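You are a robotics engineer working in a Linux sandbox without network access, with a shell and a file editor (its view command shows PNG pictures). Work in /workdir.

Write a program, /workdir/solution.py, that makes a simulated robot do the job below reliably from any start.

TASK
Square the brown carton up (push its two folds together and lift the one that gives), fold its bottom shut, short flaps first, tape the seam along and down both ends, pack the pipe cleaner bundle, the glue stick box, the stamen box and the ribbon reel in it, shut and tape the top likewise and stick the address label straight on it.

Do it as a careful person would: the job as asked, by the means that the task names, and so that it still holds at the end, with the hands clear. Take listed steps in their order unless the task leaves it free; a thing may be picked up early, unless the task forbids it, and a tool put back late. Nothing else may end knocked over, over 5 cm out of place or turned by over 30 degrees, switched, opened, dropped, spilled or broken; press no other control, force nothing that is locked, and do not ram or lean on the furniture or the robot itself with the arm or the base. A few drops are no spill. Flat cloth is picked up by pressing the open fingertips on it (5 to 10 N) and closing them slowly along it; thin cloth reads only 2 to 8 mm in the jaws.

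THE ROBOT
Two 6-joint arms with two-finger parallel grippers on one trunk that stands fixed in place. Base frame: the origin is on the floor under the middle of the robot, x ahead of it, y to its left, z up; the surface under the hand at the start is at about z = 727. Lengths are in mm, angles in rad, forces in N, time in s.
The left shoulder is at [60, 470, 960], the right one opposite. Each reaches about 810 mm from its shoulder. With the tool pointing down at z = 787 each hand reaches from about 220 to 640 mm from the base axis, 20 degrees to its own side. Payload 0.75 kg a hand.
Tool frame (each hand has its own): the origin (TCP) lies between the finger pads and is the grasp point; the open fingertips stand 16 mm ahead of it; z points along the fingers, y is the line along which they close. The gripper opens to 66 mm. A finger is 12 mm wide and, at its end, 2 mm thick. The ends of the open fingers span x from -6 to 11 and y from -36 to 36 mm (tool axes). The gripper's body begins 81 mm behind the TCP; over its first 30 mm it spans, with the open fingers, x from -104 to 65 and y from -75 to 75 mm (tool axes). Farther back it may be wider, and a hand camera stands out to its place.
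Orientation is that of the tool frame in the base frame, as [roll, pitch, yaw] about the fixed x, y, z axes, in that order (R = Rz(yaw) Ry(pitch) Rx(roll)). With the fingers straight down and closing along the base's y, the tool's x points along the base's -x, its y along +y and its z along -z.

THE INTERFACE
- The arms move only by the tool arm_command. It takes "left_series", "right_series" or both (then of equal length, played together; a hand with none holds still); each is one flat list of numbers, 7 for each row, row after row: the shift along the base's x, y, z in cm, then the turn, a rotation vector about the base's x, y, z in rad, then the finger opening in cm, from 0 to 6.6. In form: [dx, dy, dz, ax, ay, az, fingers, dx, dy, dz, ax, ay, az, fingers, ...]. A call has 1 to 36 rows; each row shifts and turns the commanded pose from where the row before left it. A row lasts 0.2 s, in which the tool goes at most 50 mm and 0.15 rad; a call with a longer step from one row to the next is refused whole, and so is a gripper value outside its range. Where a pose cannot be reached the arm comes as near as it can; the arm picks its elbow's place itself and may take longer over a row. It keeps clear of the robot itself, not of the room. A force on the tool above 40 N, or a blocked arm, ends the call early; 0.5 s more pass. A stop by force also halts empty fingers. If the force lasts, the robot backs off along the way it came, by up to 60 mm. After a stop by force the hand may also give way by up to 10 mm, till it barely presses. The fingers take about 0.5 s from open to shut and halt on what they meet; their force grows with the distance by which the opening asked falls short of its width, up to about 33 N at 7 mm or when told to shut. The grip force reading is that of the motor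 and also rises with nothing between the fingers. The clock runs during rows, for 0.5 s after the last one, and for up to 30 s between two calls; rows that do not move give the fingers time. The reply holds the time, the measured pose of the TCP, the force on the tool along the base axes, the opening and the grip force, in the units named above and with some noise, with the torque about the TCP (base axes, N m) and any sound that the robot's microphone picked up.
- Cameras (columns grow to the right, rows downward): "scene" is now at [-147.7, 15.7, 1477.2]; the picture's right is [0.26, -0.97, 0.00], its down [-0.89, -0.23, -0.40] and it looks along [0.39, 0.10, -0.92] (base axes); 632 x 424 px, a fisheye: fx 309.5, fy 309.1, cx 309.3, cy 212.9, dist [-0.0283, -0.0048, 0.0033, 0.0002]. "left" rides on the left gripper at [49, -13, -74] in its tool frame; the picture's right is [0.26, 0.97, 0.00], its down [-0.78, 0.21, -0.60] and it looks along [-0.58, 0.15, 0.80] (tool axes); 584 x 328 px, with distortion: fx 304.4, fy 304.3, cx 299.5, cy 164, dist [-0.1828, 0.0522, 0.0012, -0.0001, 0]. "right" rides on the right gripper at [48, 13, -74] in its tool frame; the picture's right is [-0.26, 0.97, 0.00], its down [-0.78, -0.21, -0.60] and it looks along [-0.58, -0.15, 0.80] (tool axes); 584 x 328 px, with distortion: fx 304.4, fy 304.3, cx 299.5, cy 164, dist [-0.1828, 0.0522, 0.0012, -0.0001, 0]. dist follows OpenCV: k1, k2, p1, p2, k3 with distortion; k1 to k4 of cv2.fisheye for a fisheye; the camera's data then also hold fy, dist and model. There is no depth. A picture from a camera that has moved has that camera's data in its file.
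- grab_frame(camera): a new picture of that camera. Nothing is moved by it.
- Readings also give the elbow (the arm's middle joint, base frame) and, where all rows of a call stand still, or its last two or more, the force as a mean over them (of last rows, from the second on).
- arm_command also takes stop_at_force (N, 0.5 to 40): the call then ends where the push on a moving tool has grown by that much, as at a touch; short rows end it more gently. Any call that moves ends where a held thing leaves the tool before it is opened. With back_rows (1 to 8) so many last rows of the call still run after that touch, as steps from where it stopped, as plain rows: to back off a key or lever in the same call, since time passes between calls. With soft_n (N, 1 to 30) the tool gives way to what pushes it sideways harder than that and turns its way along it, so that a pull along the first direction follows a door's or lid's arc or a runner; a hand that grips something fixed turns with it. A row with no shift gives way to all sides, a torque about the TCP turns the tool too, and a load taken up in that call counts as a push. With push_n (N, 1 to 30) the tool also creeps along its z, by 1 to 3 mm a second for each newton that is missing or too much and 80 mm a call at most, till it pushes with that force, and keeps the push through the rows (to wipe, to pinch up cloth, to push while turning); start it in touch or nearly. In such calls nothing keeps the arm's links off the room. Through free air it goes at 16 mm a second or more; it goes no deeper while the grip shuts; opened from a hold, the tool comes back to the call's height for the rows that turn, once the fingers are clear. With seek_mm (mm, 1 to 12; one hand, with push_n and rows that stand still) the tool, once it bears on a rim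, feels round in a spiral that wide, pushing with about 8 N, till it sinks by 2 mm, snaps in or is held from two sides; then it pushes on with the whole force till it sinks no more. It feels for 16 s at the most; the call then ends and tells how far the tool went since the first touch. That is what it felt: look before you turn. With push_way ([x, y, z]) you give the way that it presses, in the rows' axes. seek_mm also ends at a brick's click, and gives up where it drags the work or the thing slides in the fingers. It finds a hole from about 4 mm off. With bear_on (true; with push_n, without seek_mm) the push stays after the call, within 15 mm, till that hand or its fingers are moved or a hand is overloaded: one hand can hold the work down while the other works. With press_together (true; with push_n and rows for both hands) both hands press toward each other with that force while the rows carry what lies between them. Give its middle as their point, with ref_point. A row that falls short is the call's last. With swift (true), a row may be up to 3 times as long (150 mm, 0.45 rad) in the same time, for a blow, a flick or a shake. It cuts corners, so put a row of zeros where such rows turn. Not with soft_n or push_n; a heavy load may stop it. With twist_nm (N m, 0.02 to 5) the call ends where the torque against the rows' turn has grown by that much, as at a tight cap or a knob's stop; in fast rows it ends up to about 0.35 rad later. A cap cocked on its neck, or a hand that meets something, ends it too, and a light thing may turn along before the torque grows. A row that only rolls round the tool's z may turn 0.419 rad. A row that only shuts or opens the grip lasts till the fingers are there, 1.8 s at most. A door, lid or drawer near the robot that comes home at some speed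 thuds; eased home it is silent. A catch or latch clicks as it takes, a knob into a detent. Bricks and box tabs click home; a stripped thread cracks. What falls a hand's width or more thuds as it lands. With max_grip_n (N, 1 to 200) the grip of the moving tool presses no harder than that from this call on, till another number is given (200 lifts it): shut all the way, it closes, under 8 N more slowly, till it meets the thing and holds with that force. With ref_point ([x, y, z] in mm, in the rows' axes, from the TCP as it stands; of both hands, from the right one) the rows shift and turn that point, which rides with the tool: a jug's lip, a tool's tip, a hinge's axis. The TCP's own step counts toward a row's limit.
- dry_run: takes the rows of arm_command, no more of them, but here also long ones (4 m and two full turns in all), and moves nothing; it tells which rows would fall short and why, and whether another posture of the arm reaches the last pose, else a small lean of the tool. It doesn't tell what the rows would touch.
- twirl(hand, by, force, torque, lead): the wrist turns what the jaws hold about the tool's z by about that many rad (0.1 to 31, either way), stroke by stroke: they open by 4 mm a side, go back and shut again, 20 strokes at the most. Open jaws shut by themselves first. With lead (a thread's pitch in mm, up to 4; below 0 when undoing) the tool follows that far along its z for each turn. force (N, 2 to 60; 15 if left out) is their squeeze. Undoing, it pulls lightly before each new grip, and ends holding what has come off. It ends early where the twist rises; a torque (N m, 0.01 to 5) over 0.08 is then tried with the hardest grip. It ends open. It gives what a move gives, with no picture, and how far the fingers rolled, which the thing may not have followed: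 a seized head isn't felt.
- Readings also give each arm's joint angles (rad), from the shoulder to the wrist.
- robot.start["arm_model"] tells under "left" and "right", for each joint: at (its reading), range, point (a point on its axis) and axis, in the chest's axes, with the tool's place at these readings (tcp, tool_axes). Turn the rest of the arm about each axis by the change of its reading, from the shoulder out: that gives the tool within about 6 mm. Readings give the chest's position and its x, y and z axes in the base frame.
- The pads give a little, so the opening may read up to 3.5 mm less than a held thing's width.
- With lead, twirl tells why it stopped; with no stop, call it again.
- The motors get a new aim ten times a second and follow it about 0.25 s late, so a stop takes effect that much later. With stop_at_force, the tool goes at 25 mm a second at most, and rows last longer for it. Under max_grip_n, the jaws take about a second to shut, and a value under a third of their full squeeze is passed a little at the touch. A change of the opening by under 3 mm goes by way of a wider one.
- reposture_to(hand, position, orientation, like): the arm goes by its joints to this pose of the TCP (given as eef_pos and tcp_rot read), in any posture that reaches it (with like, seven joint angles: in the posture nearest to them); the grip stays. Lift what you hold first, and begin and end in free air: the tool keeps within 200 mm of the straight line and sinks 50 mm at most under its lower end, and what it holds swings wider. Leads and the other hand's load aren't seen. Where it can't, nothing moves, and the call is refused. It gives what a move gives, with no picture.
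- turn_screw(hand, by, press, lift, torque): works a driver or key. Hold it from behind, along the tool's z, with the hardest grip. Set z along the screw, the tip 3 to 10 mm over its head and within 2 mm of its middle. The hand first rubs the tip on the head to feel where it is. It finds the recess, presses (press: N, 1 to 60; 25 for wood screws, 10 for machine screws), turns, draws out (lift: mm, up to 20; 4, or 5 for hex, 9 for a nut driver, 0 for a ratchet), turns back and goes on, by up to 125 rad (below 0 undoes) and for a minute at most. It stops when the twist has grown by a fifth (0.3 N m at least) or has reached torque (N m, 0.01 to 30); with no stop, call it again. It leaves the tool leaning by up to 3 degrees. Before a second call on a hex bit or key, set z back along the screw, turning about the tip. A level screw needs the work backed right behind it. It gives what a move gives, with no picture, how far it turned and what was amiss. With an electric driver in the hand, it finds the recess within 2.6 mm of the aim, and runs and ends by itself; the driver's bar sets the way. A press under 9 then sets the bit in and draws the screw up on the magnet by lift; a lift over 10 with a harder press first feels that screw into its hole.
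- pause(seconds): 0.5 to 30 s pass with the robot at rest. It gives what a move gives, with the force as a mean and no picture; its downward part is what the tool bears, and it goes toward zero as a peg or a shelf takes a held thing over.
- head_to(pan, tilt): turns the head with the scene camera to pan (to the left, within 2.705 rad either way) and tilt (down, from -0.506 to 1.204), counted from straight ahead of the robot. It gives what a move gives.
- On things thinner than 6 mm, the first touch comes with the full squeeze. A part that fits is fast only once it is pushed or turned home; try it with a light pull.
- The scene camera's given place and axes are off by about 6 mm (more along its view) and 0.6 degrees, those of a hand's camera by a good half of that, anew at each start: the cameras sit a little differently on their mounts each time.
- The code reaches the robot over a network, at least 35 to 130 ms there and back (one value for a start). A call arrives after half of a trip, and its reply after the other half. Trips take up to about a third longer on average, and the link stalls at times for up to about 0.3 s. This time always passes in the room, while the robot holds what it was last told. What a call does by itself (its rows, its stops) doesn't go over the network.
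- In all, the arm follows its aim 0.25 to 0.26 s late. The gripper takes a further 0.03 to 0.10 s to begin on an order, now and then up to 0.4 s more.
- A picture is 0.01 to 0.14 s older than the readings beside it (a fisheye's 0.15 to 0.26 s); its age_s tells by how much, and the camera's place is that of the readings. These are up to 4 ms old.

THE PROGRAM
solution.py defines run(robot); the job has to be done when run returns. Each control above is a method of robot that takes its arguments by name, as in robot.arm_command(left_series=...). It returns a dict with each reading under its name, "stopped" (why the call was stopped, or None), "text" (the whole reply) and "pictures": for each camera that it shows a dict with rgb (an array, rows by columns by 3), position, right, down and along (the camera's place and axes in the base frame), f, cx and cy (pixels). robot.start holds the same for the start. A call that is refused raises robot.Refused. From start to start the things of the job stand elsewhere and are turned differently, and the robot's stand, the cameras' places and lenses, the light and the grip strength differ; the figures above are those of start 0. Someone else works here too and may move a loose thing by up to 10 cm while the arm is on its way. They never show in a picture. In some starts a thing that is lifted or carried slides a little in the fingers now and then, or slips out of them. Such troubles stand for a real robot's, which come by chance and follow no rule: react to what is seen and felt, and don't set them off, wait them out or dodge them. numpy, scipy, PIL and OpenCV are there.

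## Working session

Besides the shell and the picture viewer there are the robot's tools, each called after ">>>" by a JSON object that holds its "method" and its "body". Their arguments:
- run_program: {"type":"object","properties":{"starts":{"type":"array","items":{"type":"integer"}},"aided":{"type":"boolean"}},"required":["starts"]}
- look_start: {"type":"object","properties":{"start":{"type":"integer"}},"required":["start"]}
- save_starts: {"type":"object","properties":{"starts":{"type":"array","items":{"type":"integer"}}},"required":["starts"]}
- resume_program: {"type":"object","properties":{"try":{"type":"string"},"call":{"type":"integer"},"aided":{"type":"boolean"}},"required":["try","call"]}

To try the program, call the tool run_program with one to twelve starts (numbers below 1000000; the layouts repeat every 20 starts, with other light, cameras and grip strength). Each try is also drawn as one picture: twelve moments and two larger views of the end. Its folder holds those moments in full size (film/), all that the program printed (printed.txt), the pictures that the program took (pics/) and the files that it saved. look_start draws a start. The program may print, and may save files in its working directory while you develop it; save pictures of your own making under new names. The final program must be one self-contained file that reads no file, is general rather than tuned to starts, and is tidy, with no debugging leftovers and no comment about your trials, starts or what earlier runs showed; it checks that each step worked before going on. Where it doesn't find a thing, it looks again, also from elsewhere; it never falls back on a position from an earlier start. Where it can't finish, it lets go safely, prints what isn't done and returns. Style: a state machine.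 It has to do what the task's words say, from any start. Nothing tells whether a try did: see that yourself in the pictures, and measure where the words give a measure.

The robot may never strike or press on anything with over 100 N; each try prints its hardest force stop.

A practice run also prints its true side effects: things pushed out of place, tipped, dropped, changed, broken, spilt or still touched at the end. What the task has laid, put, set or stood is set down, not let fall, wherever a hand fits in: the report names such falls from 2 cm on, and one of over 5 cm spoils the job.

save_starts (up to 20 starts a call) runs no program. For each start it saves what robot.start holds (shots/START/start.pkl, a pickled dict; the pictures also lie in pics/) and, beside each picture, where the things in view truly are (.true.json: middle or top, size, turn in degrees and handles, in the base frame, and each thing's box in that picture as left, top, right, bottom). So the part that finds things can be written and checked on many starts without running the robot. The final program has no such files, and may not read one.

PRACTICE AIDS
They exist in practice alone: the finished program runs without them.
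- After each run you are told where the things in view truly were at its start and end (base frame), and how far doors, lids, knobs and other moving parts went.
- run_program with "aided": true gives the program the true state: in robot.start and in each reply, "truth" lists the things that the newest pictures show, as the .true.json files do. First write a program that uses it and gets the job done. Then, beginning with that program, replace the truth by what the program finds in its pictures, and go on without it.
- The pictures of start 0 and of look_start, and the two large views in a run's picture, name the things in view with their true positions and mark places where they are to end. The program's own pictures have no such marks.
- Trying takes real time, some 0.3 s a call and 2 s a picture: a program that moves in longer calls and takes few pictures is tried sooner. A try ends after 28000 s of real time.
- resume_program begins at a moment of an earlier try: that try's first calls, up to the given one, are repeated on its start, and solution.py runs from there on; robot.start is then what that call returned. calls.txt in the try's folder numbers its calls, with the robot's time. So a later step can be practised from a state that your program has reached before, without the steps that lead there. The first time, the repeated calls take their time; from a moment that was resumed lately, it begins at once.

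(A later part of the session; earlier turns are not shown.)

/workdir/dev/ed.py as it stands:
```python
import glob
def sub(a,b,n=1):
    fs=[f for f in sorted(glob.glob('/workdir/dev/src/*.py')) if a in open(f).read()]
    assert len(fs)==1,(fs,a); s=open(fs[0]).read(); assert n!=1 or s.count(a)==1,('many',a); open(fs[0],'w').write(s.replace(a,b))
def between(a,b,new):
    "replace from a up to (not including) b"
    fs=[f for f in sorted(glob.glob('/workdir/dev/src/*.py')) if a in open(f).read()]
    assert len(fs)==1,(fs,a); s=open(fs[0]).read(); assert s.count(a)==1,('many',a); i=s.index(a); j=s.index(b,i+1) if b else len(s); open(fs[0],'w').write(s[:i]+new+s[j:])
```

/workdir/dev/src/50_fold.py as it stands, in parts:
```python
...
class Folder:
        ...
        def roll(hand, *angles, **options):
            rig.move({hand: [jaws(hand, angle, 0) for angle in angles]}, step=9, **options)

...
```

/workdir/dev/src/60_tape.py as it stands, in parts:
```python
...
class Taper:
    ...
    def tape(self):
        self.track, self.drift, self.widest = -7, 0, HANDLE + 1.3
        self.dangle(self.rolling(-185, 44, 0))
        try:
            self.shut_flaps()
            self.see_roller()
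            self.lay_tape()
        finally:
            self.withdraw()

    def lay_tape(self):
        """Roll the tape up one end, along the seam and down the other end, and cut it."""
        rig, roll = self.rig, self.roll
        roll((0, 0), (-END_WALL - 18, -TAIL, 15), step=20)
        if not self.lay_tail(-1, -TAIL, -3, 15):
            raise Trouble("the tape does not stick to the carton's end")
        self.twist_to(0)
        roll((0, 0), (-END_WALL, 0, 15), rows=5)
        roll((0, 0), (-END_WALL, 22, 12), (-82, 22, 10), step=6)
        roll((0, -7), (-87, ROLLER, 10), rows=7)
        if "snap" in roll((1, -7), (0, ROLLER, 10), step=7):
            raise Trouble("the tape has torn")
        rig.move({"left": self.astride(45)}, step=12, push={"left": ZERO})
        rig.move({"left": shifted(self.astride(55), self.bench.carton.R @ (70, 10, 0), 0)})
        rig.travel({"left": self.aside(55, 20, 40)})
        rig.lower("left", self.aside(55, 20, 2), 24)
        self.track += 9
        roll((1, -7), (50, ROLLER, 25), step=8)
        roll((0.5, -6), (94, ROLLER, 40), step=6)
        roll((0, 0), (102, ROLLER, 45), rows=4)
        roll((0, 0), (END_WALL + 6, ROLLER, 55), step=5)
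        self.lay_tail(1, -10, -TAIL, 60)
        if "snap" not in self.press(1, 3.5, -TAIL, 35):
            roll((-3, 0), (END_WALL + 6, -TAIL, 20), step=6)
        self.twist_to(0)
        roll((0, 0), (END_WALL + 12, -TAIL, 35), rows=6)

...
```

```bash
cd /workdir/dev; for r in 061_start30 061_start37; do grep -m1 -B4 -A9 -E '\[ *-?[0-9]+ +-[89][0-9] +1[23]\]' /tmp/rl_$r.txt | cut -c1-60; n=$(grep -m1 -E '\[ *-?[0-9]+ +-[89][0-9] +1[23]\]' /tmp/rl_$r.txt | cut -d' ' -f1); grep -B4 -A6 "^#$n .*roller" <(grep roller ../runs/$r/out.txt) | sed 's/true.*miss/miss/; s/  */ /g'| cut -c1-120; done
```

```text
150 [   8 -120  -20] lean 17 yaw 1 slope -2 w 22.3 [ 351 -20
151 [  12 -119   -4] lean 17 yaw 0 slope -3 w 22.6 [ 351 -20
152 [  16 -118    0] lean 16 yaw 2 slope -4 w 21.9 [ 351 -20
153 [ 13 -81  24] lean 11 yaw 2 slope -4 w 21.9 [ 351 -207  
154 [ 11 -81  13] lean 10 yaw 1 slope -4 w 21.9 [ 351 -207  
155 [ 3  3 13] lean 11 yaw 2 slope -3 w 21.9 [ 351 -207   44
161 [ 1 55 12] lean 26 yaw 1 slope 0 w 21.9 [ 357 -203   46]
162 [-1 97 12] lean 41 yaw 0 slope 0 w 21.9 [ 357 -203   46]
163 [ -5 104  12] lean 46 yaw 0 slope 0 w 21.9 [ 357 -203   
164 [ -4 130  10] lean 55 yaw 0 slope 0 w 21.8 [ 357 -203   
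165 [ -2 132 -13] lean 60 yaw 0 slope 0 w 21.8 [ 357 -203   
166 [ -4 124 -15] lean 60 yaw -1 slope 0 w 21.9 [ 357 -203  
167 [ -2 124 -16] lean 59 yaw -1 slope 0 w 22.4 [ 357 -203  
168 [ -7 124 -19] lean 57 yaw -1 slope 1 w 23.4 [ 357 -203  
#150 357s roller [ -7.3 -119.9 -20. ] miss [ 1.9 1.4 -0.3] F [ 0. -5. -7.] box [-4.5 -3.5 -0.7]
#151 358s roller [ -6.8 -117.5 -4.4] miss [ 2.2 3.8 -1.4] F [ 1. -4. -7.] box [-4.5 -3.5 -0.7]
#152 360s roller [ -4.9 -121.3 0.7] miss [ 4.2 -0. 0.7] F [ 0. -1. -6.] box [-3.5 -3.5 -0.7]
#153 362s roller [ -5.3 -83.9 25.5] miss [ 5.3 -1.9 3.5] F [ 4. -2. -2.] box [-3.5 -3.5 -0.7]
#154 364s roller [ -8.7 -84.2 14.3] miss [3. 2.8 1.8] F [3. 0. 5.] box [-3.5 -3.5 -0.7]
#155 368s roller [-11.9 0.3 14.2] miss [-1.4 0.3 1.7] F [ 1. -2. 4.] box [-3.5 -3.5 -0.7]
#161 380s roller [ 3.3 50.6 13.3] miss [1.4 0.6 0.8] F [-3. -2. 2.] box [-1.5 -1.5 -0.7]
#162 384s roller [ 2.9 93.5 13.1] miss [ 1.9 -0.5 0.6] F [-4. -4. -0.] box [-1.5 -1.5 -0.7]
#163 385s roller [-0.7 99.7 13.7] miss [-1.1 -2.3 1.2] F [-4. -3. -3.] box [-1.5 -1.5 -0.7]
#164 388s roller [ 1. 125.2 13.5] miss [-1.3 -2.1 1. ] F [-2. -4. -5.] box [-1.5 -1.5 -0.7]
#165 390s roller [ 1.3 126.9 -7.9] miss [-1.7 -1.4 2.1] F [-3. -5. -4.] box [-1.5 -1.5 -0.7]
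405 [  -5 -120  -22] lean 16 yaw 1 slope -1 w 22.0 [ 363 -20
406 [  -5 -119   -5] lean 16 yaw 0 slope -1 w 22.0 [ 363 -20
407 [  -1 -122    0] lean 16 yaw 0 slope -2 w 21.8 [ 363 -20
408 [ -4 -84  23] lean 11 yaw 1 slope -2 w 21.8 [ 363 -200  
409 [-10 -85  12] lean 10 yaw 0 slope -1 w 21.8 [ 363 -200  
410 [-9  2 12] lean 10 yaw 1 slope -1 w 21.8 [ 363 -200   45
416 [ 1 55 12] lean 25 yaw 0 slope 0 w 21.8 [ 362 -200   45]
417 [ 1 96 11] lean 40 yaw 0 slope 0 w 21.8 [ 362 -200   45]
418 [ -3 101  13] lean 45 yaw -1 slope 0 w 21.8 [ 362 -200  
419 [ -2 126  13] lean 55 yaw 0 slope 0 w 21.8 [ 362 -200   
420 [ -2 126  -9] lean 60 yaw -1 slope 0 w 21.8 [ 362 -200  
421 [ -2 121 -11] lean 60 yaw -1 slope 0 w 21.8 [ 362 -200  
422 [ -1 122 -12] lean 60 yaw -1 slope 0 w 21.8 [ 362 -201  
423 [  0 121 -13] lean 59 yaw -1 slope 0 w 22.0 [ 362 -201  
#405 902s roller [ -6.6 -121.5 -20.4] miss [ 1. -0.3 -0.7] F [ 2. -6. -8.] box [-0.4 0.3 0.1]
#406 903s roller [ -6.7 -121.3 -2.5] miss [ 1.2 -0.1 0.5] F [ 2. -5. -7.] box [-0.4 0.3 0.1]
#407 904s roller [ -3.7 -121.7 1. ] miss [ 4.5 -0.4 1. ] F [ 1. -1. -6.] box [-0.4 0.3 0.1]
#408 907s roller [ -5.2 -83.9 24.1] miss [ 5.2 -1.9 2.1] F [ 5. -2. -3.] box [-0.4 0.3 0.1]
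#409 909s roller [-11. -84.4 12.3] miss [ 0.7 2.6 -0.2] F [ 1. -0. 6.] box [-0.4 0.3 0.1]
#410 912s roller [-10.2 1.3 12.8] miss [-1.3 1.3 0.3] F [-0. -2. 4.] box [-0.4 0.3 0.1]
#416 925s roller [ 3.4 53.9 12.7] miss [1.1 3.9 0.2] F [-2. -2. 4.] box [-0.4 0.3 0.1]
#417 929s roller [ 2.9 96.4 12.6] miss [1.6 2.4 0.1] F [-3. -2. 3.] box [-0.4 0.3 0.1]
#418 930s roller [ -0.6 101.5 13.5] miss [-1.3 -0.5 1. ] F [-1. -4. -4.] box [-0.4 0.3 0.1]
#419 933s roller [ 0.4 125.7 15.1] miss [-2.1 -1.5 2.6] F [-2. -5. -3.] box [-0.4 0.3 0.1]
#420 935s roller [ 0.9 126.3 -7. ] miss [-2.7 -2. 3. ] F [-2. -4. -2.] box [-0.4 0.3 0.1]
```

```bash
cd /workdir/dev; python3 - <<'E'
exec(open('ed.py').read())
sub('''        roll((0, 0), (-END_WALL, 22, 12), (-82, 22, 10), step=6)
        roll((0, -7), (-87, ROLLER, 10), rows=7)
        if "snap"''','''        roll((0, 0), (-END_WALL, 22, 12), step=6)
        for aside in (2, 10, -20):
            self.track += aside
            roll((0, 0), (-84, 22, 10), step=6, rows=5)
            if "rip" in roll((0, -7), (-89, ROLLER, 10), rows=7):
                break
        self.track += 3
        if "snap"''')
sub('''        self.track += 9
''','')
sub('''        roll((0, 0), (END_WALL + 6, ROLLER, 55), step=5)
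''','''        self.track += 6
        roll((0, 0), (END_WALL + 6, ROLLER, 55), step=5)
''')
sub('self.track, self.drift, self.widest = -7, 0,','self.track, self.drift, self.widest = -6, 0,')
sub('''"""Roll the tape up one end, along the seam and down the other end, and cut it."""''','''"""Roll the tape up one end, along the seam and down the other end, and cut it. The gun
        gives way to the side by the way it is pressed, so each stretch has a track of its own."""''')
E
cat src/30_things.py src/40_bench.py
```

```text
# ----------------------------------------------------- things on the table

TABLE, MAT = 725.0, 727.0
Part = namedtuple("Part", "outline low high colours")
# period is the turn that leaves a shape the same. bulk lists the room that it takes, as
# (x, y, length, width, low, high), where that is more than its first part.
Shape = namedtuple("Shape", "parts period bulk", defaults=(None,))
Block = namedtuple("Block", "place half top bottom", defaults=(0,))


def gaps(points, blocks):
    """Each point's distance from the nearest of the blocks; below zero inside one."""
    least = np.full(len(points), math.inf)
    for place, half, top, bottom in blocks:
        local = (points - at_height(place, (top + bottom) / 2)) @ rz(place[2])
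        beyond = abs(local) - (*half, (top - bottom) / 2)
        least = np.minimum(least, np.linalg.norm(np.maximum(beyond, 0), axis=1)
                           + np.minimum(beyond.max(1), 0))
    return least


def gap(points, blocks):
    return gaps(points, blocks).min()


def oblong(length, width, x=0.0, y=0.0):
    return np.array([(1, -1), (1, 1), (-1, 1), (-1, -1)]) * (length / 2, width / 2) + (x, y)


def disc(radius, x=0.0, y=0.0):
    return np.array([(x + radius * cos(a), y + radius * sin(a)) for a in range(0, 360, 12)])


FLAT_CARTON = np.array([(126, -177.5), (126, 30), (126, 177), (-126, 177), (-126, 30), (-126, -177.5)])
# The gun's origin is its roller and its x runs from the handle to the roller.
SHAPES = {
    "mat": Shape([Part(oblong(350, 420), 0.5, 2, "slate pale")], 180),
    "flat carton": Shape([Part(FLAT_CARTON, 3.5, (15, 8, 11, 8, 15, 15), "brown orange")], 180),
    "pipe cleaner bundle": Shape([Part(oblong(137, 36), 3, 25, "lilac pink white")], 180),
    "glue stick box": Shape([Part(oblong(105, 34), 1, 18, "blue pale white")], 180),
    "stamen box": Shape([Part(oblong(48, 48), 1, 28, "pink lilac white")], 90),
    "ribbon reel": Shape([Part(disc(24), 2, 26, "red pink")], 0),
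    "label": Shape([Part(oblong(90, 62), 75, 75.5, "white")], 180, 
                   [(38, 0, 120, 120, -50, 76), (-33, 0, 24, 62, 62, 76)]),
    "tape gun": Shape([Part(disc(37, -103.3, 59.6), 54, 54, "blue pale slate"),
                       Part(oblong(130, 20, -228, 31.4), 14, 42, "blue pale slate")], 360,
                      [(-103, 56, 104, 114, -50, 59), (-20, 15, 66, 60, -50, 59), (-226, 32, 136, 24, -50, 47)]),
}


class Thing:
    """A shape lying on the table at place = (x, y, yaw), or tipped onto its side there."""

    def __init__(self, name, place=(0, 0, 0), floor=TABLE, tipped=False):
        self.name, self.shape, self.tipped = name, SHAPES[name], tipped
        self.place, self.floor = vec(*place), floor
        self.score = 0.0
        if tipped:
            length, width, height = self.size
            self.shape = Shape([self.shape.parts[0]._replace(outline=oblong(length, height), high=width)], 180)

    @property
    def p(self):
        return at_height(self.place, self.floor)

    @property
    def yaw(self):
        return self.place[2]

    @property
    def R(self):
        return rz(self.yaw)

    @property
    def radius(self):
        return max(np.linalg.norm(part.outline, axis=1).max() for part in self.shape.parts)

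    @property
    def size(self):
        part = self.shape.parts[0]
        return vec(*np.ptp(part.outline, axis=0), np.max(part.high))

    def blocks(self):
        return [Block(at_height(self.p + rz(self.yaw) @ (x, y, 0), self.yaw),
                      (length / 2, width / 2), self.floor + high, self.floor + low)
                for x, y, length, width, low, high
                in self.shape.bulk or [(0, 0, *self.size[:2], -50, self.size[2])]]

    def footprint(self, margin=0, count=32):
        points, out = self.rim(self.shape.parts[0], self.p, count=count)
        return (points + margin * out) * (1, 1, 0) + Z * self.floor

    def rim(self, part, eye, places=None, count=48):
        """Points on a part's silhouette as seen from an eye, and their outward
        directions, for one place or an array of places."""
        places = self.place if places is None else places
        corners = part.outline @ (1, 1j)
        sides = np.roll(corners, -1) - corners
        ends = np.cumsum(abs(sides))
        along = (np.arange(count) + 0.5) / count * ends[-1]
        k = np.searchsorted(ends, along)
        turn = np.exp(1j * np.radians(places[..., 2:]))
        ways = sides[k] / abs(sides[k]) * turn
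        points = ((corners[k] + sides[k]) * turn - (ends[k] - along) * ways
                  + places[..., :1] + 1j * places[..., 1:2])
        facing = ((eye[0] + 1j * eye[1] - points) / ways).imag < 0
        z = self.floor + np.where(facing, part.low, np.broadcast_to(part.high, len(sides))[k])
        return np.stack([points.real, points.imag, z], -1), np.stack([ways.imag, -ways.real, 0 * z], -1)

    def match(self, camera, places, margin):
        """Up to 1, for a silhouette that has the thing's colours just inside it and
        not just outside. What is hidden counts neither way."""
        total, chance = 0, 0 if self.radius > 200 else 0.5
        for part in self.shape.parts:
            points, out = self.rim(part, camera.p, places, 36)
            image = np.dstack([camera.colour(part.colours), camera.clear])
            inner, outer = (sample(image, camera.project(points + k * out)) for k in (-margin, margin))
            total += (((inner - outer)[..., 0] - chance) * inner[..., 1] * outer[..., 1]).mean(-1)
        return total / len(self.shape.parts) / (1 - chance)

    def edges(self, camera, window):
        """Where the picture shows the silhouette, up to window mm from where it is
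        expected: points in the thing's frame, their pixels, and normals in the picture."""
        found = []
        for part in self.shape.parts:
            points, out = self.rim(part, camera.p, count=int(30 + self.radius / 2.5))
            pixels = camera.project(points)
            normals = (camera.project(points + np.cross(Z, out)) - pixels) @ [[0, 1], [-1, 0]]
            normals /= np.linalg.norm(normals, axis=1, keepdims=True) + 1e-9
            scale = ((camera.project(points + out) - pixels) * normals).sum(1)
            normals *= np.sign(scale)[:, None]
            span = max(2.0, window * camera.focal[0] / np.linalg.norm(points - camera.p, axis=1).mean())
            steps = np.arange(-span - 3, span + 3.1, 0.5)
            lines = pixels[:, None] + steps[:, None] * normals[:, None]
            rgb, own, clear = (sample(image, lines) for image in
                               (camera.rgb, camera.colour(part.colours), camera.clear))
            slope = np.linalg.norm(rgb[:, 8:-4] - rgb[:, 4:-8], axis=2)
            fitting = own[:, :-12] * (clear - own)[:, 12:] > 0.6
            best = (slope * fitting)[:, 1:-1].argmax(1) + 1
            each = np.arange(len(best))
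            before, peak, after = (slope[each, best + k] for k in (-1, 0, 1))
            good = (fitting[each, best] & (peak > np.maximum(before, after)) & (peak > 15)
                    & ((points - camera.p) @ camera.R[:, 2] > 30))
            at = steps[best + 6] + 0.25 * (after - before) / np.maximum(2 * peak - before - after, 1e-3)
            found.append(np.hstack([(points - self.p) @ rz(self.yaw),
                                    pixels + at[:, None] * normals, normals])[good])
        return np.vstack(found)


def edge_errors(camera, place, floor, edges):
    points = at_height(place, floor) + edges[:, :3] @ rz(place[2]).T
    return ((camera.project(points) - edges[:, 3:5]) * edges[:, 5:]).sum(1)


def refine(thing, cameras):
    """Settle a thing's place on its edges in the pictures."""
    for window in (9, 5, 3):
        seen, start = [thing.edges(camera, window) for camera in cameras], thing.place
        thing.place = least_squares(
            lambda place: np.concatenate([edge_errors(camera, place, thing.floor, edges)
                                          for camera, edges in zip(cameras, seen)]
                                         + [(place - start) / 15]),
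            start, loss="cauchy", f_scale=window / 4).x
    thing.score = max(thing.match(camera, thing.place, 9) for camera in cameras)
    return thing


def find_mat(cameras):
    """Much of the mat's edge is hidden, so take the nearest place that covers all that shows of it."""
    mat = Thing("mat")
    points = lattice(range(0, 750, 3), range(-660, 180, 3), (MAT,)).reshape(250, -1, 3)
    shown = np.max([sample(c.colour(mat.shape.parts[0].colours), c.project(points)) for c in cameras], axis=0)
    covered = cv2.boxFilter(shown, -1, (mat.size[1::-1] / 3).astype(int), normalize=False,
                            borderType=cv2.BORDER_CONSTANT)
    mat.place = at_height(points.reshape(-1, 3)[(covered - points[..., 0] / 3).argmax()], 0)
    return refine(mat, cameras)


def find(name, cameras, middle, spread, yaws=None, taken=(), tipped=False):
    """The best place for a thing within spread of a middle; its score says how good it is."""
    if name == "mat":
        return find_mat(cameras)
    thing = Thing(name, tipped=tipped)
    spots = lattice(*(np.arange(m - s, m + s + 1, 7) for m, s in zip(middle, np.broadcast_to(spread, 2))))
    spots = spots[gaps(np.insert(spots, 2, TABLE, axis=1), taken) > 5]
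    if not len(spots):
        return thing
    part = thing.shape.parts[0]
    anchor = part.outline.mean(0) @ (1, 1j)
    if name != "flat carton":
        near = spots[:, None] + np.vstack([disc(15)[::5], disc(35)[::3]])
        near = np.dstack([near, np.full(near.shape[:2], TABLE + np.max(part.high))])
        telltale = "red" if "red" in part.colours else part.colours
        amount = sum(sample(c.colour(telltale), c.project(near)).mean(1) for c in cameras)
        spots = spots[amount >= min(0.15, amount.max() / 3)]
    first, last = yaws or (0, thing.shape.period)
    best = -math.inf
    for yaw in np.arange(first, last + 1, 700 / thing.radius):
        back = anchor * np.exp(1j * math.radians(yaw))
        places = np.column_stack([spots - (back.real, back.imag), np.full(len(spots), yaw)])
        scores = sum(np.maximum(thing.match(camera, places, 7), -0.1) for camera in cameras)
        if scores.max() > best:
            best, thing.place = scores.max(), places[scores.argmax()]
    return refine(thing, cameras)


# ------------------------------------------------------------- calibration

Shot = namedtuple("Shot", "name camera readings")
ARM_DOUBT = vec(0.015, 0.015, 0.015, 0.015, 0.04, 0.08, 3, 3, 3, 0.005, 0.005, 0.005)
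SCENE_DOUBT = vec(6, 6, 10, 0.01, 0.01, 0.01)
FINGER_CORNERS = np.array([(7.1, -33.4, 16.2), (7.1, 33.4, 16.2)])


def fingertips(cameras, mount):
    """The pixels of the open fingers' corners, which stay put while all else moves."""
    mean = np.mean([camera.rgb[..., 0] for camera in cameras], axis=0).astype(np.uint8)
    pixels = []
    for inward, guess in zip((1, -1), cameras[0].placed(*mount[:2]).project(FINGER_CORNERS)):
        u, v = guess.astype(int) - 32
        dark = cv2.threshold(mean[v:v + 76, u:u + 64], 0, 1, cv2.THRESH_BINARY_INV | cv2.THRESH_OTSU)[1]
        labels = cv2.connectedComponents(dark, connectivity=4)[1]
        finger = np.argwhere(labels == np.bincount(labels[dark > 0]).argmax())[:, ::-1]
        ahead = finger @ (inward, -1.3)
        pixels.append(finger[ahead > ahead.max() - 1.5].mean(0) + (u, v))
    return np.array(pixels)


def calibrate(rig, shots, things):
    """Fit the joints' offsets, the cameras' mounts and the things' places to the
    edges in all shots. Gives the number of edge points that each camera agrees with."""
    mounts = {hand: arm.mount for hand, arm in rig.arms.items()}
    views = {hand: [shot.camera for shot in shots if shot.name == hand] for hand in HANDS}
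    tips = {hand: fingertips(views[hand], mounts[hand]) for hand in HANDS}
    starts = np.array([thing.place for thing in things])
    doubt = np.concatenate([ARM_DOUBT, ARM_DOUBT, SCENE_DOUBT, np.tile((20, 20, 5), len(things))])

    def apply(unknowns):
        left, right, scene, moves = np.split(unknowns * doubt, (12, 24, 30))
        for (hand, arm), v in zip(rig.arms.items(), (left, right)):
            arm.offset = v[:6]
            arm.mount = Pose(mounts[hand].p + v[6:9], rotmat(v[9:]) @ mounts[hand].R)
        rig.scene_shift, rig.scene_turn = scene[:3], rotmat(scene[3:])
        for thing, place in zip(things, starts + moves.reshape(-1, 3)):
            thing.place = place
        return [rig.locate(*shot) for shot in shots]

    def errors(unknowns, seen):
        of_edges = [np.concatenate([edge_errors(camera, thing.place, thing.floor, edges)
                                    for thing, edges in zip(things, found) if len(edges)] + [[]])
                    for camera, found in zip(apply(unknowns), seen)]
        of_tips = [views[hand][0].placed(*arm.mount[:2]).project(FINGER_CORNERS) - tips[hand]
                   for hand, arm in rig.arms.items()]
        return of_edges + [np.repeat(of_tips, 40) / 3]

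    unknowns = np.zeros(len(doubt))
    for window in (40, 30, 20, 12, 8, 5, 3, 3):
        seen = [[thing.edges(camera, window) for thing in things] for camera in apply(unknowns)]
        now = np.concatenate(errors(unknowns, seen))
        slopes = np.array([np.concatenate(errors(unknowns + nudge, seen)) - now
                           for nudge in np.eye(len(doubt)) * 1e-3]).T * 1e3
        step = np.zeros(len(doubt))
        for scale in np.geomspace(window, window / 4, 8):
            weights = 0.1 / (scale**2 + (now + slopes @ step) ** 2)
            step = -np.linalg.solve(slopes.T * weights @ slopes + np.eye(len(doubt)),
                                    slopes.T @ (weights * now) + unknowns)
        unknowns = unknowns + step
    agreed = Counter()
    for shot, left_over in zip(shots, errors(unknowns, seen)):
        agreed[shot.name] += int((abs(left_over) < 1).sum())
    return agreed



# ---------------------------------------------------------------- the bench

ITEMS = ("pipe cleaner bundle", "glue stick box", "stamen box", "ribbon reel")
HEAD_POSES = ((-0.2, 0.9), (-0.5, 0.85), (0.15, 0.95))
PARKED = {hand: Pose(vec(225, 530 * SIDE[hand], 1050), aim(0, 90), OPEN) for hand in HANDS}
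OVERVIEWS = ({"left": (330, 60), "right": (470, -570)}, {"left": (460, 260), "right": (350, -220)})
# The leaflet, which leans back, and the hamper tray, counted from the mat's middle.
BESIDE_THE_MAT = (Block(280 * X, (50, 260), 830), Block(350 * X, (50, 260), 990),
                  Block(vec(-37, 620, 0), (128, 152), 757))
# Where things are looked for (middle, spread, yaws), and the score that counts as found.
Search = namedtuple("Search", "middle spread yaws needed")
SEARCHES = {"mat": Search(None, None, None, 0.05),
            "flat carton": Search((420, -260), (160, 210), (-56, 56), 0.35),
            "tape gun": Search((450, -500), (280, 280), None, 0.48),
            "label": Search((520, 110), (160, 260), (-45, 45), 0.5),
            **dict.fromkeys(ITEMS, Search((420, -100), (240, 520), None, 0.5))}


class Bench:
    """Where things are on the table, and moves that keep clear of them."""

    def __init__(self, rig):
        self.rig = rig
        self.things, self.tipped = {}, dict.fromkeys(SHAPES, False)
        self.carton = None

    def floor_at(self, point):
        mat = self.things.get("mat")
        return MAT if mat and gap(at_height(point, TABLE)[None], mat.blocks()) < 0 else TABLE

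    def blocks(self, *ignored):
        mat = self.things.get("mat")
        found = [Block(ZERO, PLATFORM[-1, :2] + 5, PLATFORM[-1, 2] + 3)]
        found += [Block(at_height(arm.shoulder, yaw), (112, 48), 900)
                  for arm in self.rig.arms.values() for yaw in range(0, 180, 45)]
        if mat:
            found += [block._replace(place=block.place + mat.place) for block in BESIDE_THE_MAT]
        if self.carton and "carton" not in ignored:
            found += self.carton.blocks()
        return found + [block for name, thing in self.things.items()
                        if name not in (*ignored, "mat") for block in thing.blocks()]

    def fly(self, targets, *ignored, bend=1):
        """Bring hands to their poses, high enough over everything on the way."""
        targets = {hand: self.rig.arms[hand].leaned(target) for hand, target in targets.items()}
        blocks, ups, overs = self.blocks(*ignored), {}, {}
        for hand, target in targets.items():
            arm = self.rig.arms[hand]
            for level in np.arange(TABLE + 35, 1020, 25):
                ups[hand], overs[hand] = (arm.raised(pose, level) for pose in (arm.goal, target))
                if all(gap(arm.points(pose), blocks) > 10
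                       for pose in arm.swing(ups[hand], overs[hand], 20, bend)):
                    break
        if any(norm(ups[hand].p - self.rig.arms[hand].goal.p) > 1 for hand in targets):
            self.rig.move(ups, step=25)
        self.rig.travel(overs, bend)
        if any(norm(overs[hand].p - targets[hand].p) > 1 for hand in targets):
            self.rig.move(targets, step=25, trim=True)

    def park(self, *hands):
        away = {hand: PARKED[hand] for hand in hands or HANDS
                if norm(self.rig.arms[hand].goal.p - PARKED[hand].p) > 30
                and not self.rig.arms[hand].loaded}
        if away:
            self.fly(away)

    def turn_head(self, pan, tilt):
        self.rig.take(self.rig.robot.head_to(pan=pan, tilt=tilt))

    def view_from(self, hand, point, distance, heading=None, pitch=55):
        """A pose from which a hand's camera looks down on a point."""
        arm = self.rig.arms[hand]
        for pitch, roll in ((pitch, 155), (45, 155), (70, 90), (80, 0)):
            pose = reach(point, aim(heading or heading_of(point - arm.shoulder), pitch, roll), OPEN,
                         arm.mount.p + distance * arm.mount.R[:, 2])
            if arm.can_reach(pose):
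                return pose
        raise OutOfReach(f"the {hand} camera cannot look at {point.round()}")

    def viewpoints(self):
        """Pictures of the table, from one place after another."""
        self.park()
        yield [self.rig.picture("scene")]
        free = [hand for hand, arm in self.rig.arms.items() if not arm.loaded]
        for points in OVERVIEWS:
            self.fly({hand: self.view_from(hand, vec(*points[hand], TABLE), 400) for hand in free})
            yield [self.rig.picture(hand) for hand in free]
        self.park()
        for pose in HEAD_POSES[1:]:
            self.turn_head(*pose)
            camera = self.rig.picture("scene")
            self.turn_head(*HEAD_POSES[0])
            yield [camera]

    def spot(self, name, cameras, search=None):
        """Find a thing in pictures and note its place. False if it isn't there."""
        search = search or SEARCHES[name]
        rivals = [block for other, thing in self.things.items() if name in ITEMS
                  and other not in (name, "mat", "flat carton") for block in thing.blocks()]

        def best(tipped, yaws=None):
            thing = find(name, cameras, search.middle, search.spread, yaws, rivals, tipped)
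            if name in ITEMS and self.floor_at(thing.p) != thing.floor:
                thing.floor = MAT
                refine(thing, cameras)
            return thing

        thing = best(self.tipped[name], search.yaws)
        if name in ITEMS and (thing.tipped or thing.score < search.needed):
            other = best(not thing.tipped)
            if other.score > 0.2 + max(search.needed, best(thing.tipped).score):
                thing = other
        if thing.score > search.needed:
            self.things[name], self.tipped[name] = thing, thing.tipped
        return thing.score > search.needed

    def look_for(self, *names):
        """Find things anew. Gives the first picture taken for it."""
        cameras = []
        for more in self.viewpoints():
            cameras += more
            names = [name for name in names if not self.spot(name, cameras)]
            if not names:
                return cameras[0]
        raise Trouble("cannot find the " + " or the ".join(names))

    def see_flat(self, camera):
        """Settle the flat carton's place by its edges, as its colour is much like the table's."""
        flat = self.things["flat carton"]
        guesses = (flat.place, find(flat.name, [camera], *SEARCHES[flat.name][:3]).place)
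        tube = max((Tube(place, 2).fit(camera, 32, 12, 0) for place in guesses), key=lambda tube: tube.score)
        if tube.score < 0.2:
            raise Trouble("cannot find the flat carton")
        flat.place = tube.place
        return flat.place

    def see_tube(self):
        """Settle the place of the carton on its side, and how far it is opened."""
        camera, place = self.rig.picture("scene"), self.carton.place

        def best(place, angles, spread, turn):
            return max((Tube(place, angle).fit(camera, spread, turn, 0) for angle in angles),
                       key=lambda tube: tube.score)

        for angles, spread, turn in ((range(66, 100, 8), 36, 8), (range(5, 105, 5), 36, 14),
                                     ((10, 40, 66, 78, 90), 112, 20)):
            tube = best(place, angles, spread, turn)
            tube = best(tube.place, range(tube.angle - 10, tube.angle + 11, 2), 16, 2)
            if tube.score > 0.36:
                break
        if tube.score < 0.27:
            raise Trouble("the carton does not look as it should")
        self.carton = tube

    def see_taped(self):
        """Whether the carton's upper flaps lie shut, with tape along the seam and down both ends."""
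        scene = self.rig.picture("scene")
        shut = Carton(self.carton.place, self.carton.stilts, dict.fromkeys(WALLS, 90)).fit(scene, 28, 10, 0)

        def covered(camera, points):
            red = [sample(camera.tint, camera.project(shut.top + (points + X * x) @ shut.R.T))[:, 0]
                   for x in (-7, 7, -47, 47)]
            return np.mean(np.minimum(*red[:2]) - np.maximum(*red[2:]) > 0.03)

        seam = covered(scene, lattice((0,), range(-95, 96, 10), (CARD / 2,)))
        if seam < 0.4:
            return False
        self.carton = shut
        tail = lattice((0,), (HALF_LENGTH + CARD / 2,), range(-38, -7, 5))
        self.fly({"right": self.view_from("right", shut.at(0, -HALF_LENGTH, -25), 240, shut.place[2] + 50, 15)})
        return min(seam, covered(scene, tail), covered(self.rig.picture("right"), tail * (1, -1, 1))) > 0.85

    def see_carton(self, swing=0):
        """Settle the carton's place, and its flaps within swing, on a new picture."""
        camera = self.rig.picture("scene")
        for spread, turn, needed in ((32, 10, 0.26), (112, 30, 0.26), (32, 10, 0.21)):
            carton = copy.deepcopy(self.carton).fit(camera, spread, turn, swing)
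            if carton.score > needed:
                self.carton = carton
                return camera
        raise Trouble("the carton does not look as it should")
```

```bash
cd /workdir/dev; cat mk; grep -n "rip" mock*.py | head -5; PERT=1 timeout 570 bash mk 2>&1 | cut -c1-170 | tail -30
```

```text
#!/bin/bash
cd /workdir/dev; export OMP_NUM_THREADS=1; python3 mock3.py "$@" > /tmp/m1 2>&1; sed -E 's/ (drag-?1\[[^]]*\]|[a-z]{4})>(\[[^]]*\]|None)/./g; s/calls=[0-9]* pics=[0-9]* cpu=[0-9]*//' /tmp/m1 | cut -c1-250
mock.py:16:                s.st[h+'_joint angles']=np.insert(q+servo(h,q)[0],2,0); s.st[h+'_grip_width']=r[6]*10
mock2.py:14:                s.st[h+'_joint angles']=np.insert(a.readings,2,0); s.st[h+'_grip_width']=r[6]*10
mock3.py:15:        s.start,s.W=world(i); s.st=dict(s.start,text='heard: rip',stopped=None,pictures={}); s.rig=Rig(s); s.c={h:a.command for h,a in s.rig.arms.items()}; s.warn={}; s.calls=0; s.pics=0
mock3.py:25:                    s.low(h[0]+'jump',-abs(q-a.readings).max(),-.6); a.readings=q; s.st[h+'_grip_width']=r[6]*10 or 45*s.job.rig.arms[h].loaded; s.low(h[0]+'j5',abs(np.degrees(q[4])),0)
mock3.py:26:                P[h]=hand_points(a.pose()._replace(grip=s.st[h+'_grip_width']),s.job.rig.arms[h].cargo)
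0: t=992 .. pick71:r-plat=1.4
1: t=1013 ...
2: t=1073 ..... pick80:l-plat=-18.7 carry191:r-leaf=-7.1
3: t=1000 ...
4: t=1090 ...... square124:r-tape=-0.2 carry188:r-tape=-3.8 carry190:r-tape=-3.9 carry191:r-tape=-2.5 carry179:r-tape=1.2
5: t=993 ... square124:r-tape=1.9
6: t=1031 ...... put86:l-leaf=1.4 shift117:l-labe=0.1 withdraw271:r-leaf=1.2
7: t=1045 ....
8: t=1051 ....
9: t=1039 ..... withdraw271:r-leaf=1.1
10: t=1032 ... square124:r-tape=1.2
11: t=1066 ..... square124:r-tape=0.5
12: t=1016 ....
13: t=1024 .... peel300:l-leaf=0.9
14: t=980 .. peel300:l-leaf=0.8 peel301:l-leaf=0.8
15: t=1011 .... carry191:r-tape=0.4
16: t=1008 ....
17: t=1067 ....
18: t=997 ....
19: t=1005 .... carry190:r-tape=0.4 carry191:r-tape=-2.3 carry179:r-tape=1.7
```

```bash
cd /workdir/dev; ./bld fails=7 tmax=1900 roll=1
```

```text
(no output)
```

>>> {"method": "run_program", "body": {"starts": [21,41,45,46,47,50,51,52,56,57,58,59], "aided": true}}

```text
start 21: the program ran to its end; ended at 1120 s after 516 calls; force stops 0; side effects: none; picture: runs/066_start21/film.png
truly, at the start (base frame, mm): pipe cleaner bundle middle [333.0, -119.0, 739.0], turned 82.0 degrees; brown carton inside top [465.0, -259.0, 805.0], turned -110.0 degrees; glue stick box middle [422.0, 11.0, 734.0], turned -7.0 degrees; stamen box middle [305.0, 27.0, 739.0], turned -109.0 degrees; ribbon reel middle [455.0, -67.0, 737.0], turned -19.0 degrees; address label middle [559.0, 26.0, 800.0], turned -68.0 degrees; brown carton back bottom flap middle [373.0, -385.0, 738.0], turned to 0.0 degrees (shut 90.0, open 0.0); brown carton front bottom flap middle [423.0, -244.0, 729.0], turned to 0.0 degrees (shut 90.0, open 0.0); brown carton back wall middle [456.0, -415.0, 738.0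], turned to 178.0 degrees (shut 90.0, open 0.0); brown carton left bottom flap middle [437.0, -217.0, 735.0], turned to 0.0 degrees (shut 90.0, open 0.0); brown carton left wall middle [517.0, -246.0, 735.0], turned to 2.0 degrees (shut 90.0, open 0.0); label feeder middle [594.0, 40.0, 762.0], turned -68.0 degrees; brown carton back top flap middle [540.0, -445.0, 738.0], turned to 0.0 degrees (shut 90.0, open 0.0); brown carton front top flap middle [591.0, -304.0, 729.0], turned to 0.0 degrees (shut 90.0, open 0.0); brown carton left top flap middle [597.0, -274.0, 735.0], turned to 0.0 degrees (shut 90.0, open 0.0); hamper tray middle [416.0, 290.0, 740.0], turned -90.0 degrees
truly, at the end (base frame, mm): brown carton middle [419.0, -149.0, 779.0], turned -46.0 degrees; address label middle [389.0, -171.0, 832.0], turned -137.0 degrees; brown carton back top flap middle [337.0, -230.0, 830.0], turned to 90.0 degrees (shut 90.0, open 0.0); brown carton back wall middle [309.0, -257.0, 779.0], turned to 90.1 degrees (shut 90.0, open 0.0); brown carton right top flap middle [412.0, -252.0, 826.0], turned to 90.0 degrees (shut 90.0, open 0.0); blue tape gun middle [474.0, -660.0, 754.0], turned 12.0 degrees; brown carton right wall middle [439.0, -280.0, 779.0], turned to 89.9 degrees (shut 90.0, open 0.0); hamper tray middle [416.0, 290.0, 740.0], turned -90.0 degrees; brown carton left top flap middle [316.0, -154.0, 826.0], turned to 90.0 degrees (shut 90.0, open 0.0); brown carton front top flap middle [392.0, -176.0, 830.0], turned to 90.3 degrees (shut 90.0, open 0.0)
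truly, parts that move: brown carton back bottom flap turns from 90 (shut) to 0 (open) degrees: 0 at the start, -2.8 to 90.3 on the way, 89.9 at the end; brown carton front bottom flap turns from 90 (shut) to 0 (open) degrees: 0 at the start, -1.5 to 90.3 on the way, 89.9 at the end; brown carton back wall turns from 90 (shut) to 0 (open) degrees: 178 at the start, 45 to 178 on the way, 90.1 at the end; brown carton left bottom flap turns from 90 (shut) to 0 (open) degrees: 0 at the start, 0 to 129.7 on the way, 89.7 at the end; brown carton left wall turns from 90 (shut) to 0 (open) degrees: 2 at the start, 2 to 135 on the way, 89.9 at the end; brown carton back top flap turns from 90 (shut) to 0 (open) degrees: 0 at the start, -97.9 to 90.3 on the way, 90 at the end; brown carton front top flap turns from 90 (shut) to 0 (open) degrees: 0 at the start, -94.7 to 90.3 on the way, 90.3 at the end; brown carton left top flap turns from 90 (shut) to 0 (open) degrees: 0 at the start, 0 to 129.4 on the way, 90 at the end

start 41: the program ran to its end; ended at 1161 s after 507 calls; force stops 0; side effects: none; picture: runs/066_start41/film.png
truly, at the start (base frame, mm): pipe cleaner bundle middle [333.0, -119.0, 739.0], turned 82.0 degrees; brown carton inside top [465.0, -259.0, 805.0], turned -110.0 degrees; glue stick box middle [422.0, 11.0, 734.0], turned -7.0 degrees; stamen box middle [305.0, 27.0, 739.0], turned -109.0 degrees; ribbon reel middle [455.0, -67.0, 737.0], turned -19.0 degrees; address label middle [559.0, 26.0, 800.0], turned -68.0 degrees; brown carton back bottom flap middle [373.0, -385.0, 738.0], turned to 0.0 degrees (shut 90.0, open 0.0); label feeder middle [594.0, 40.0, 762.0], turned -68.0 degrees; brown carton back wall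 middle [456.0, -415.0, 738.0], turned to 178.0 degrees (shut 90.0, open 0.0); brown carton front bottom flap middle [423.0, -244.0, 729.0], turned to 0.0 degrees (shut 90.0, open 0.0); brown carton left bottom flap middle [437.0, -217.0, 735.0], turned to 0.0 degrees (shut 90.0, open 0.0); hamper tray middle [416.0, 290.0, 740.0], turned -90.0 degrees; brown carton left wall middle [517.0, -246.0, 735.0], turned to 2.0 degrees (shut 90.0, open 0.0); brown carton back top flap middle [540.0, -445.0, 738.0], turned to 0.0 degrees (shut 90.0, open 0.0); brown carton front top flap middle [591.0, -304.0, 729.0], turned to 0.0 degrees (shut 90.0, open 0.0); brown carton left top flap middle [597.0, -274.0, 735.0], turned to 0.0 degrees (shut 90.0, open 0.0)
truly, at the end (base frame, mm): brown carton middle [419.0, -151.0, 779.0], turned -46.0 degrees; address label middle [383.0, -171.0, 832.0], turned -136.0 degrees; brown carton back top flap middle [337.0, -232.0, 830.0], turned to 89.9 degrees (shut 90.0, open 0.0); brown carton back wall middle [310.0, -258.0, 779.0], turned to 90.5 degrees (shut 90.0, open 0.0); brown carton right top flap middle [412.0, -254.0, 826.0], turned to 90.0 degrees (shut 90.0, open 0.0); blue tape gun middle [475.0, -660.0, 754.0], turned 12.0 degrees; brown carton right wall middle [439.0, -281.0, 779.0], turned to 89.5 degrees (shut 90.0, open 0.0); hamper tray middle [416.0, 290.0, 740.0], turned -90.0 degrees; brown carton left top flap middle [317.0, -155.0, 826.0], turned to 90.0 degrees (shut 90.0, open 0.0); brown carton front top flap middle [392.0, -177.0, 830.0], turned to 90.3 degrees (shut 90.0, open 0.0)
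truly, parts that move: brown carton back bottom flap turns from 90 (shut) to 0 (open) degrees: 0 at the start, -2.4 to 90.3 on the way, 89.9 at the end; brown carton back wall turns from 90 (shut) to 0 (open) degrees: 178 at the start, 45 to 178 on the way, 90.5 at the end; brown carton front bottom flap turns from 90 (shut) to 0 (open) degrees: 0 at the start, -2.1 to 90.3 on the way, 89.9 at the end; brown carton left bottom flap turns from 90 (shut) to 0 (open) degrees: 0 at the start, 0 to 129.6 on the way, 89.7 at the end; brown carton left wall turns from 90 (shut) to 0 (open) degrees: 2 at the start, 2 to 135 on the way, 89.5 at the end; brown carton back top flap turns from 90 (shut) to 0 (open) degrees: 0 at the start, -97.7 to 90.3 on the way, 89.9 at the end; brown carton front top flap turns from 90 (shut) to 0 (open) degrees: 0 at the start, -94 to 90.3 on the way, 90.3 at the end; brown carton left top flap turns from 90 (shut) to 0 (open) degrees: 0 at the start, 0 to 129.4 on the way, 90 at the end

start 45: the program ran to its end; ended at 1124 s after 506 calls; force stops 0; side effects: none; picture: runs/066_start45/film.png
truly, at the start (base frame, mm): brown carton middle [477.0, -234.0, 729.0], turned -96.0 degrees; pipe cleaner bundle middle [311.0, -17.0, 737.0], turned 3.0 degrees; brown carton inside top [432.0, -229.0, 805.0], turned -96.0 degrees; glue stick box middle [344.0, 49.0, 734.0], turned 3.0 degrees; stamen box middle [272.0, 124.0, 739.0], turned 80.0 degrees; ribbon reel middle [424.0, 126.0, 737.0], turned 148.0 degrees; address label middle [553.0, 54.0, 800.0], turned -88.0 degrees; brown carton back wall middle [461.0, -383.0, 738.0], turned to 178.0 degrees (shut 90.0, open 0.0); brown carton back bottom flap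 middle [372.0, -373.0, 738.0], turned to 0.0 degrees (shut 90.0, open 0.0); brown carton front bottom flap middle [388.0, -224.0, 729.0], turned to 0.0 degrees (shut 90.0, open 0.0); brown carton left wall middle [480.0, -204.0, 735.0], turned to 2.0 degrees (shut 90.0, open 0.0); brown carton left bottom flap middle [396.0, -195.0, 735.0], turned to 0.0 degrees (shut 90.0, open 0.0); brown carton back top flap middle [549.0, -393.0, 738.0], turned to 0.0 degrees (shut 90.0, open 0.0); brown carton front top flap middle [565.0, -244.0, 729.0], turned to 0.0 degrees (shut 90.0, open 0.0); brown carton left top flap middle [564.0, -213.0, 735.0], turned to 0.0 degrees (shut 90.0, open 0.0); label feeder middle [591.0, 55.0, 762.0], turned -88.0 degrees
truly, at the end (base frame, mm): brown carton middle [422.0, -141.0, 779.0], turned -45.0 degrees; address label middle [389.0, -160.0, 832.0], turned -136.0 degrees; blue tape gun middle [385.0, -610.0, 754.0], turned 7.0 degrees; brown carton back top flap middle [340.0, -222.0, 830.0], turned to 90.0 degrees (shut 90.0, open 0.0); hamper tray middle [366.0, 340.0, 740.0], turned -90.0 degrees; brown carton back wall middle [313.0, -249.0, 779.0], turned to 90.1 degrees (shut 90.0, open 0.0); brown carton right top flap middle [416.0, -244.0, 826.0], turned to 90.0 degrees (shut 90.0, open 0.0); brown carton right wall middle [443.0, -271.0, 779.0], turned to 89.9 degrees (shut 90.0, open 0.0)
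truly, parts that move: brown carton back wall turns from 90 (shut) to 0 (open) degrees: 178 at the start, 45 to 178 on the way, 90.1 at the end; brown carton back bottom flap turns from 90 (shut) to 0 (open) degrees: 0 at the start, -0.3 to 90.3 on the way, 89.9 at the end; brown carton front bottom flap turns from 90 (shut) to 0 (open) degrees: 0 at the start, -0.5 to 90.3 on the way, 89.9 at the end; brown carton left wall turns from 90 (shut) to 0 (open) degrees: 2 at the start, 2 to 135 on the way, 89.9 at the end; brown carton left bottom flap turns from 90 (shut) to 0 (open) degrees: 0 at the start, 0 to 129.6 on the way, 89.7 at the end; brown carton back top flap turns from 90 (shut) to 0 (open) degrees: 0 at the start, -96.8 to 90.3 on the way, 90 at the end; brown carton front top flap turns from 90 (shut) to 0 (open) degrees: 0 at the start, -94.6 to 90.3 on the way, 90.3 at the end; brown carton left top flap turns from 90 (shut) to 0 (open) degrees: 0 at the start, 0 to 129.3 on the way, 90 at the end

start 46: the program ran to its end; ended at 1217 s after 540 calls; force stops 0; side effects: none; picture: runs/066_start46/film.png
truly, at the start (base frame, mm): brown carton middle [446.0, -249.0, 729.0], turned -96.0 degrees; pipe cleaner bundle middle [337.0, -72.0, 737.0], turned -166.0 degrees; brown carton inside top [402.0, -244.0, 805.0], turned -96.0 degrees; glue stick box middle [398.0, 50.0, 734.0], turned -78.0 degrees; stamen box middle [310.0, 91.0, 739.0], turned -92.0 degrees; ribbon reel middle [302.0, 16.0, 737.0], turned 155.0 degrees; address label middle [468.0, 52.0, 800.0], turned -90.0 degrees; brown carton left bottom flap middle [365.0, -210.0, 735.0], turned to 0.0 degrees (shut 90.0, open 0.0); brown carton front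 bottom flap middle [358.0, -239.0, 729.0], turned to 0.0 degrees (shut 90.0, open 0.0); brown carton left wall middle [449.0, -219.0, 735.0], turned to 2.0 degrees (shut 90.0, open 0.0); brown carton back bottom flap middle [341.0, -388.0, 738.0], turned to 0.0 degrees (shut 90.0, open 0.0); label feeder middle [506.0, 52.0, 762.0], turned -90.0 degrees; brown carton back wall middle [429.0, -398.0, 738.0], turned to 178.0 degrees (shut 90.0, open 0.0); brown carton left top flap middle [534.0, -229.0, 735.0], turned to 0.0 degrees (shut 90.0, open 0.0); brown carton front top flap middle [534.0, -259.0, 729.0], turned to 0.0 degrees (shut 90.0, open 0.0); brown carton back top flap middle [517.0, -408.0, 738.0], turned to 0.0 degrees (shut 90.0, open 0.0)
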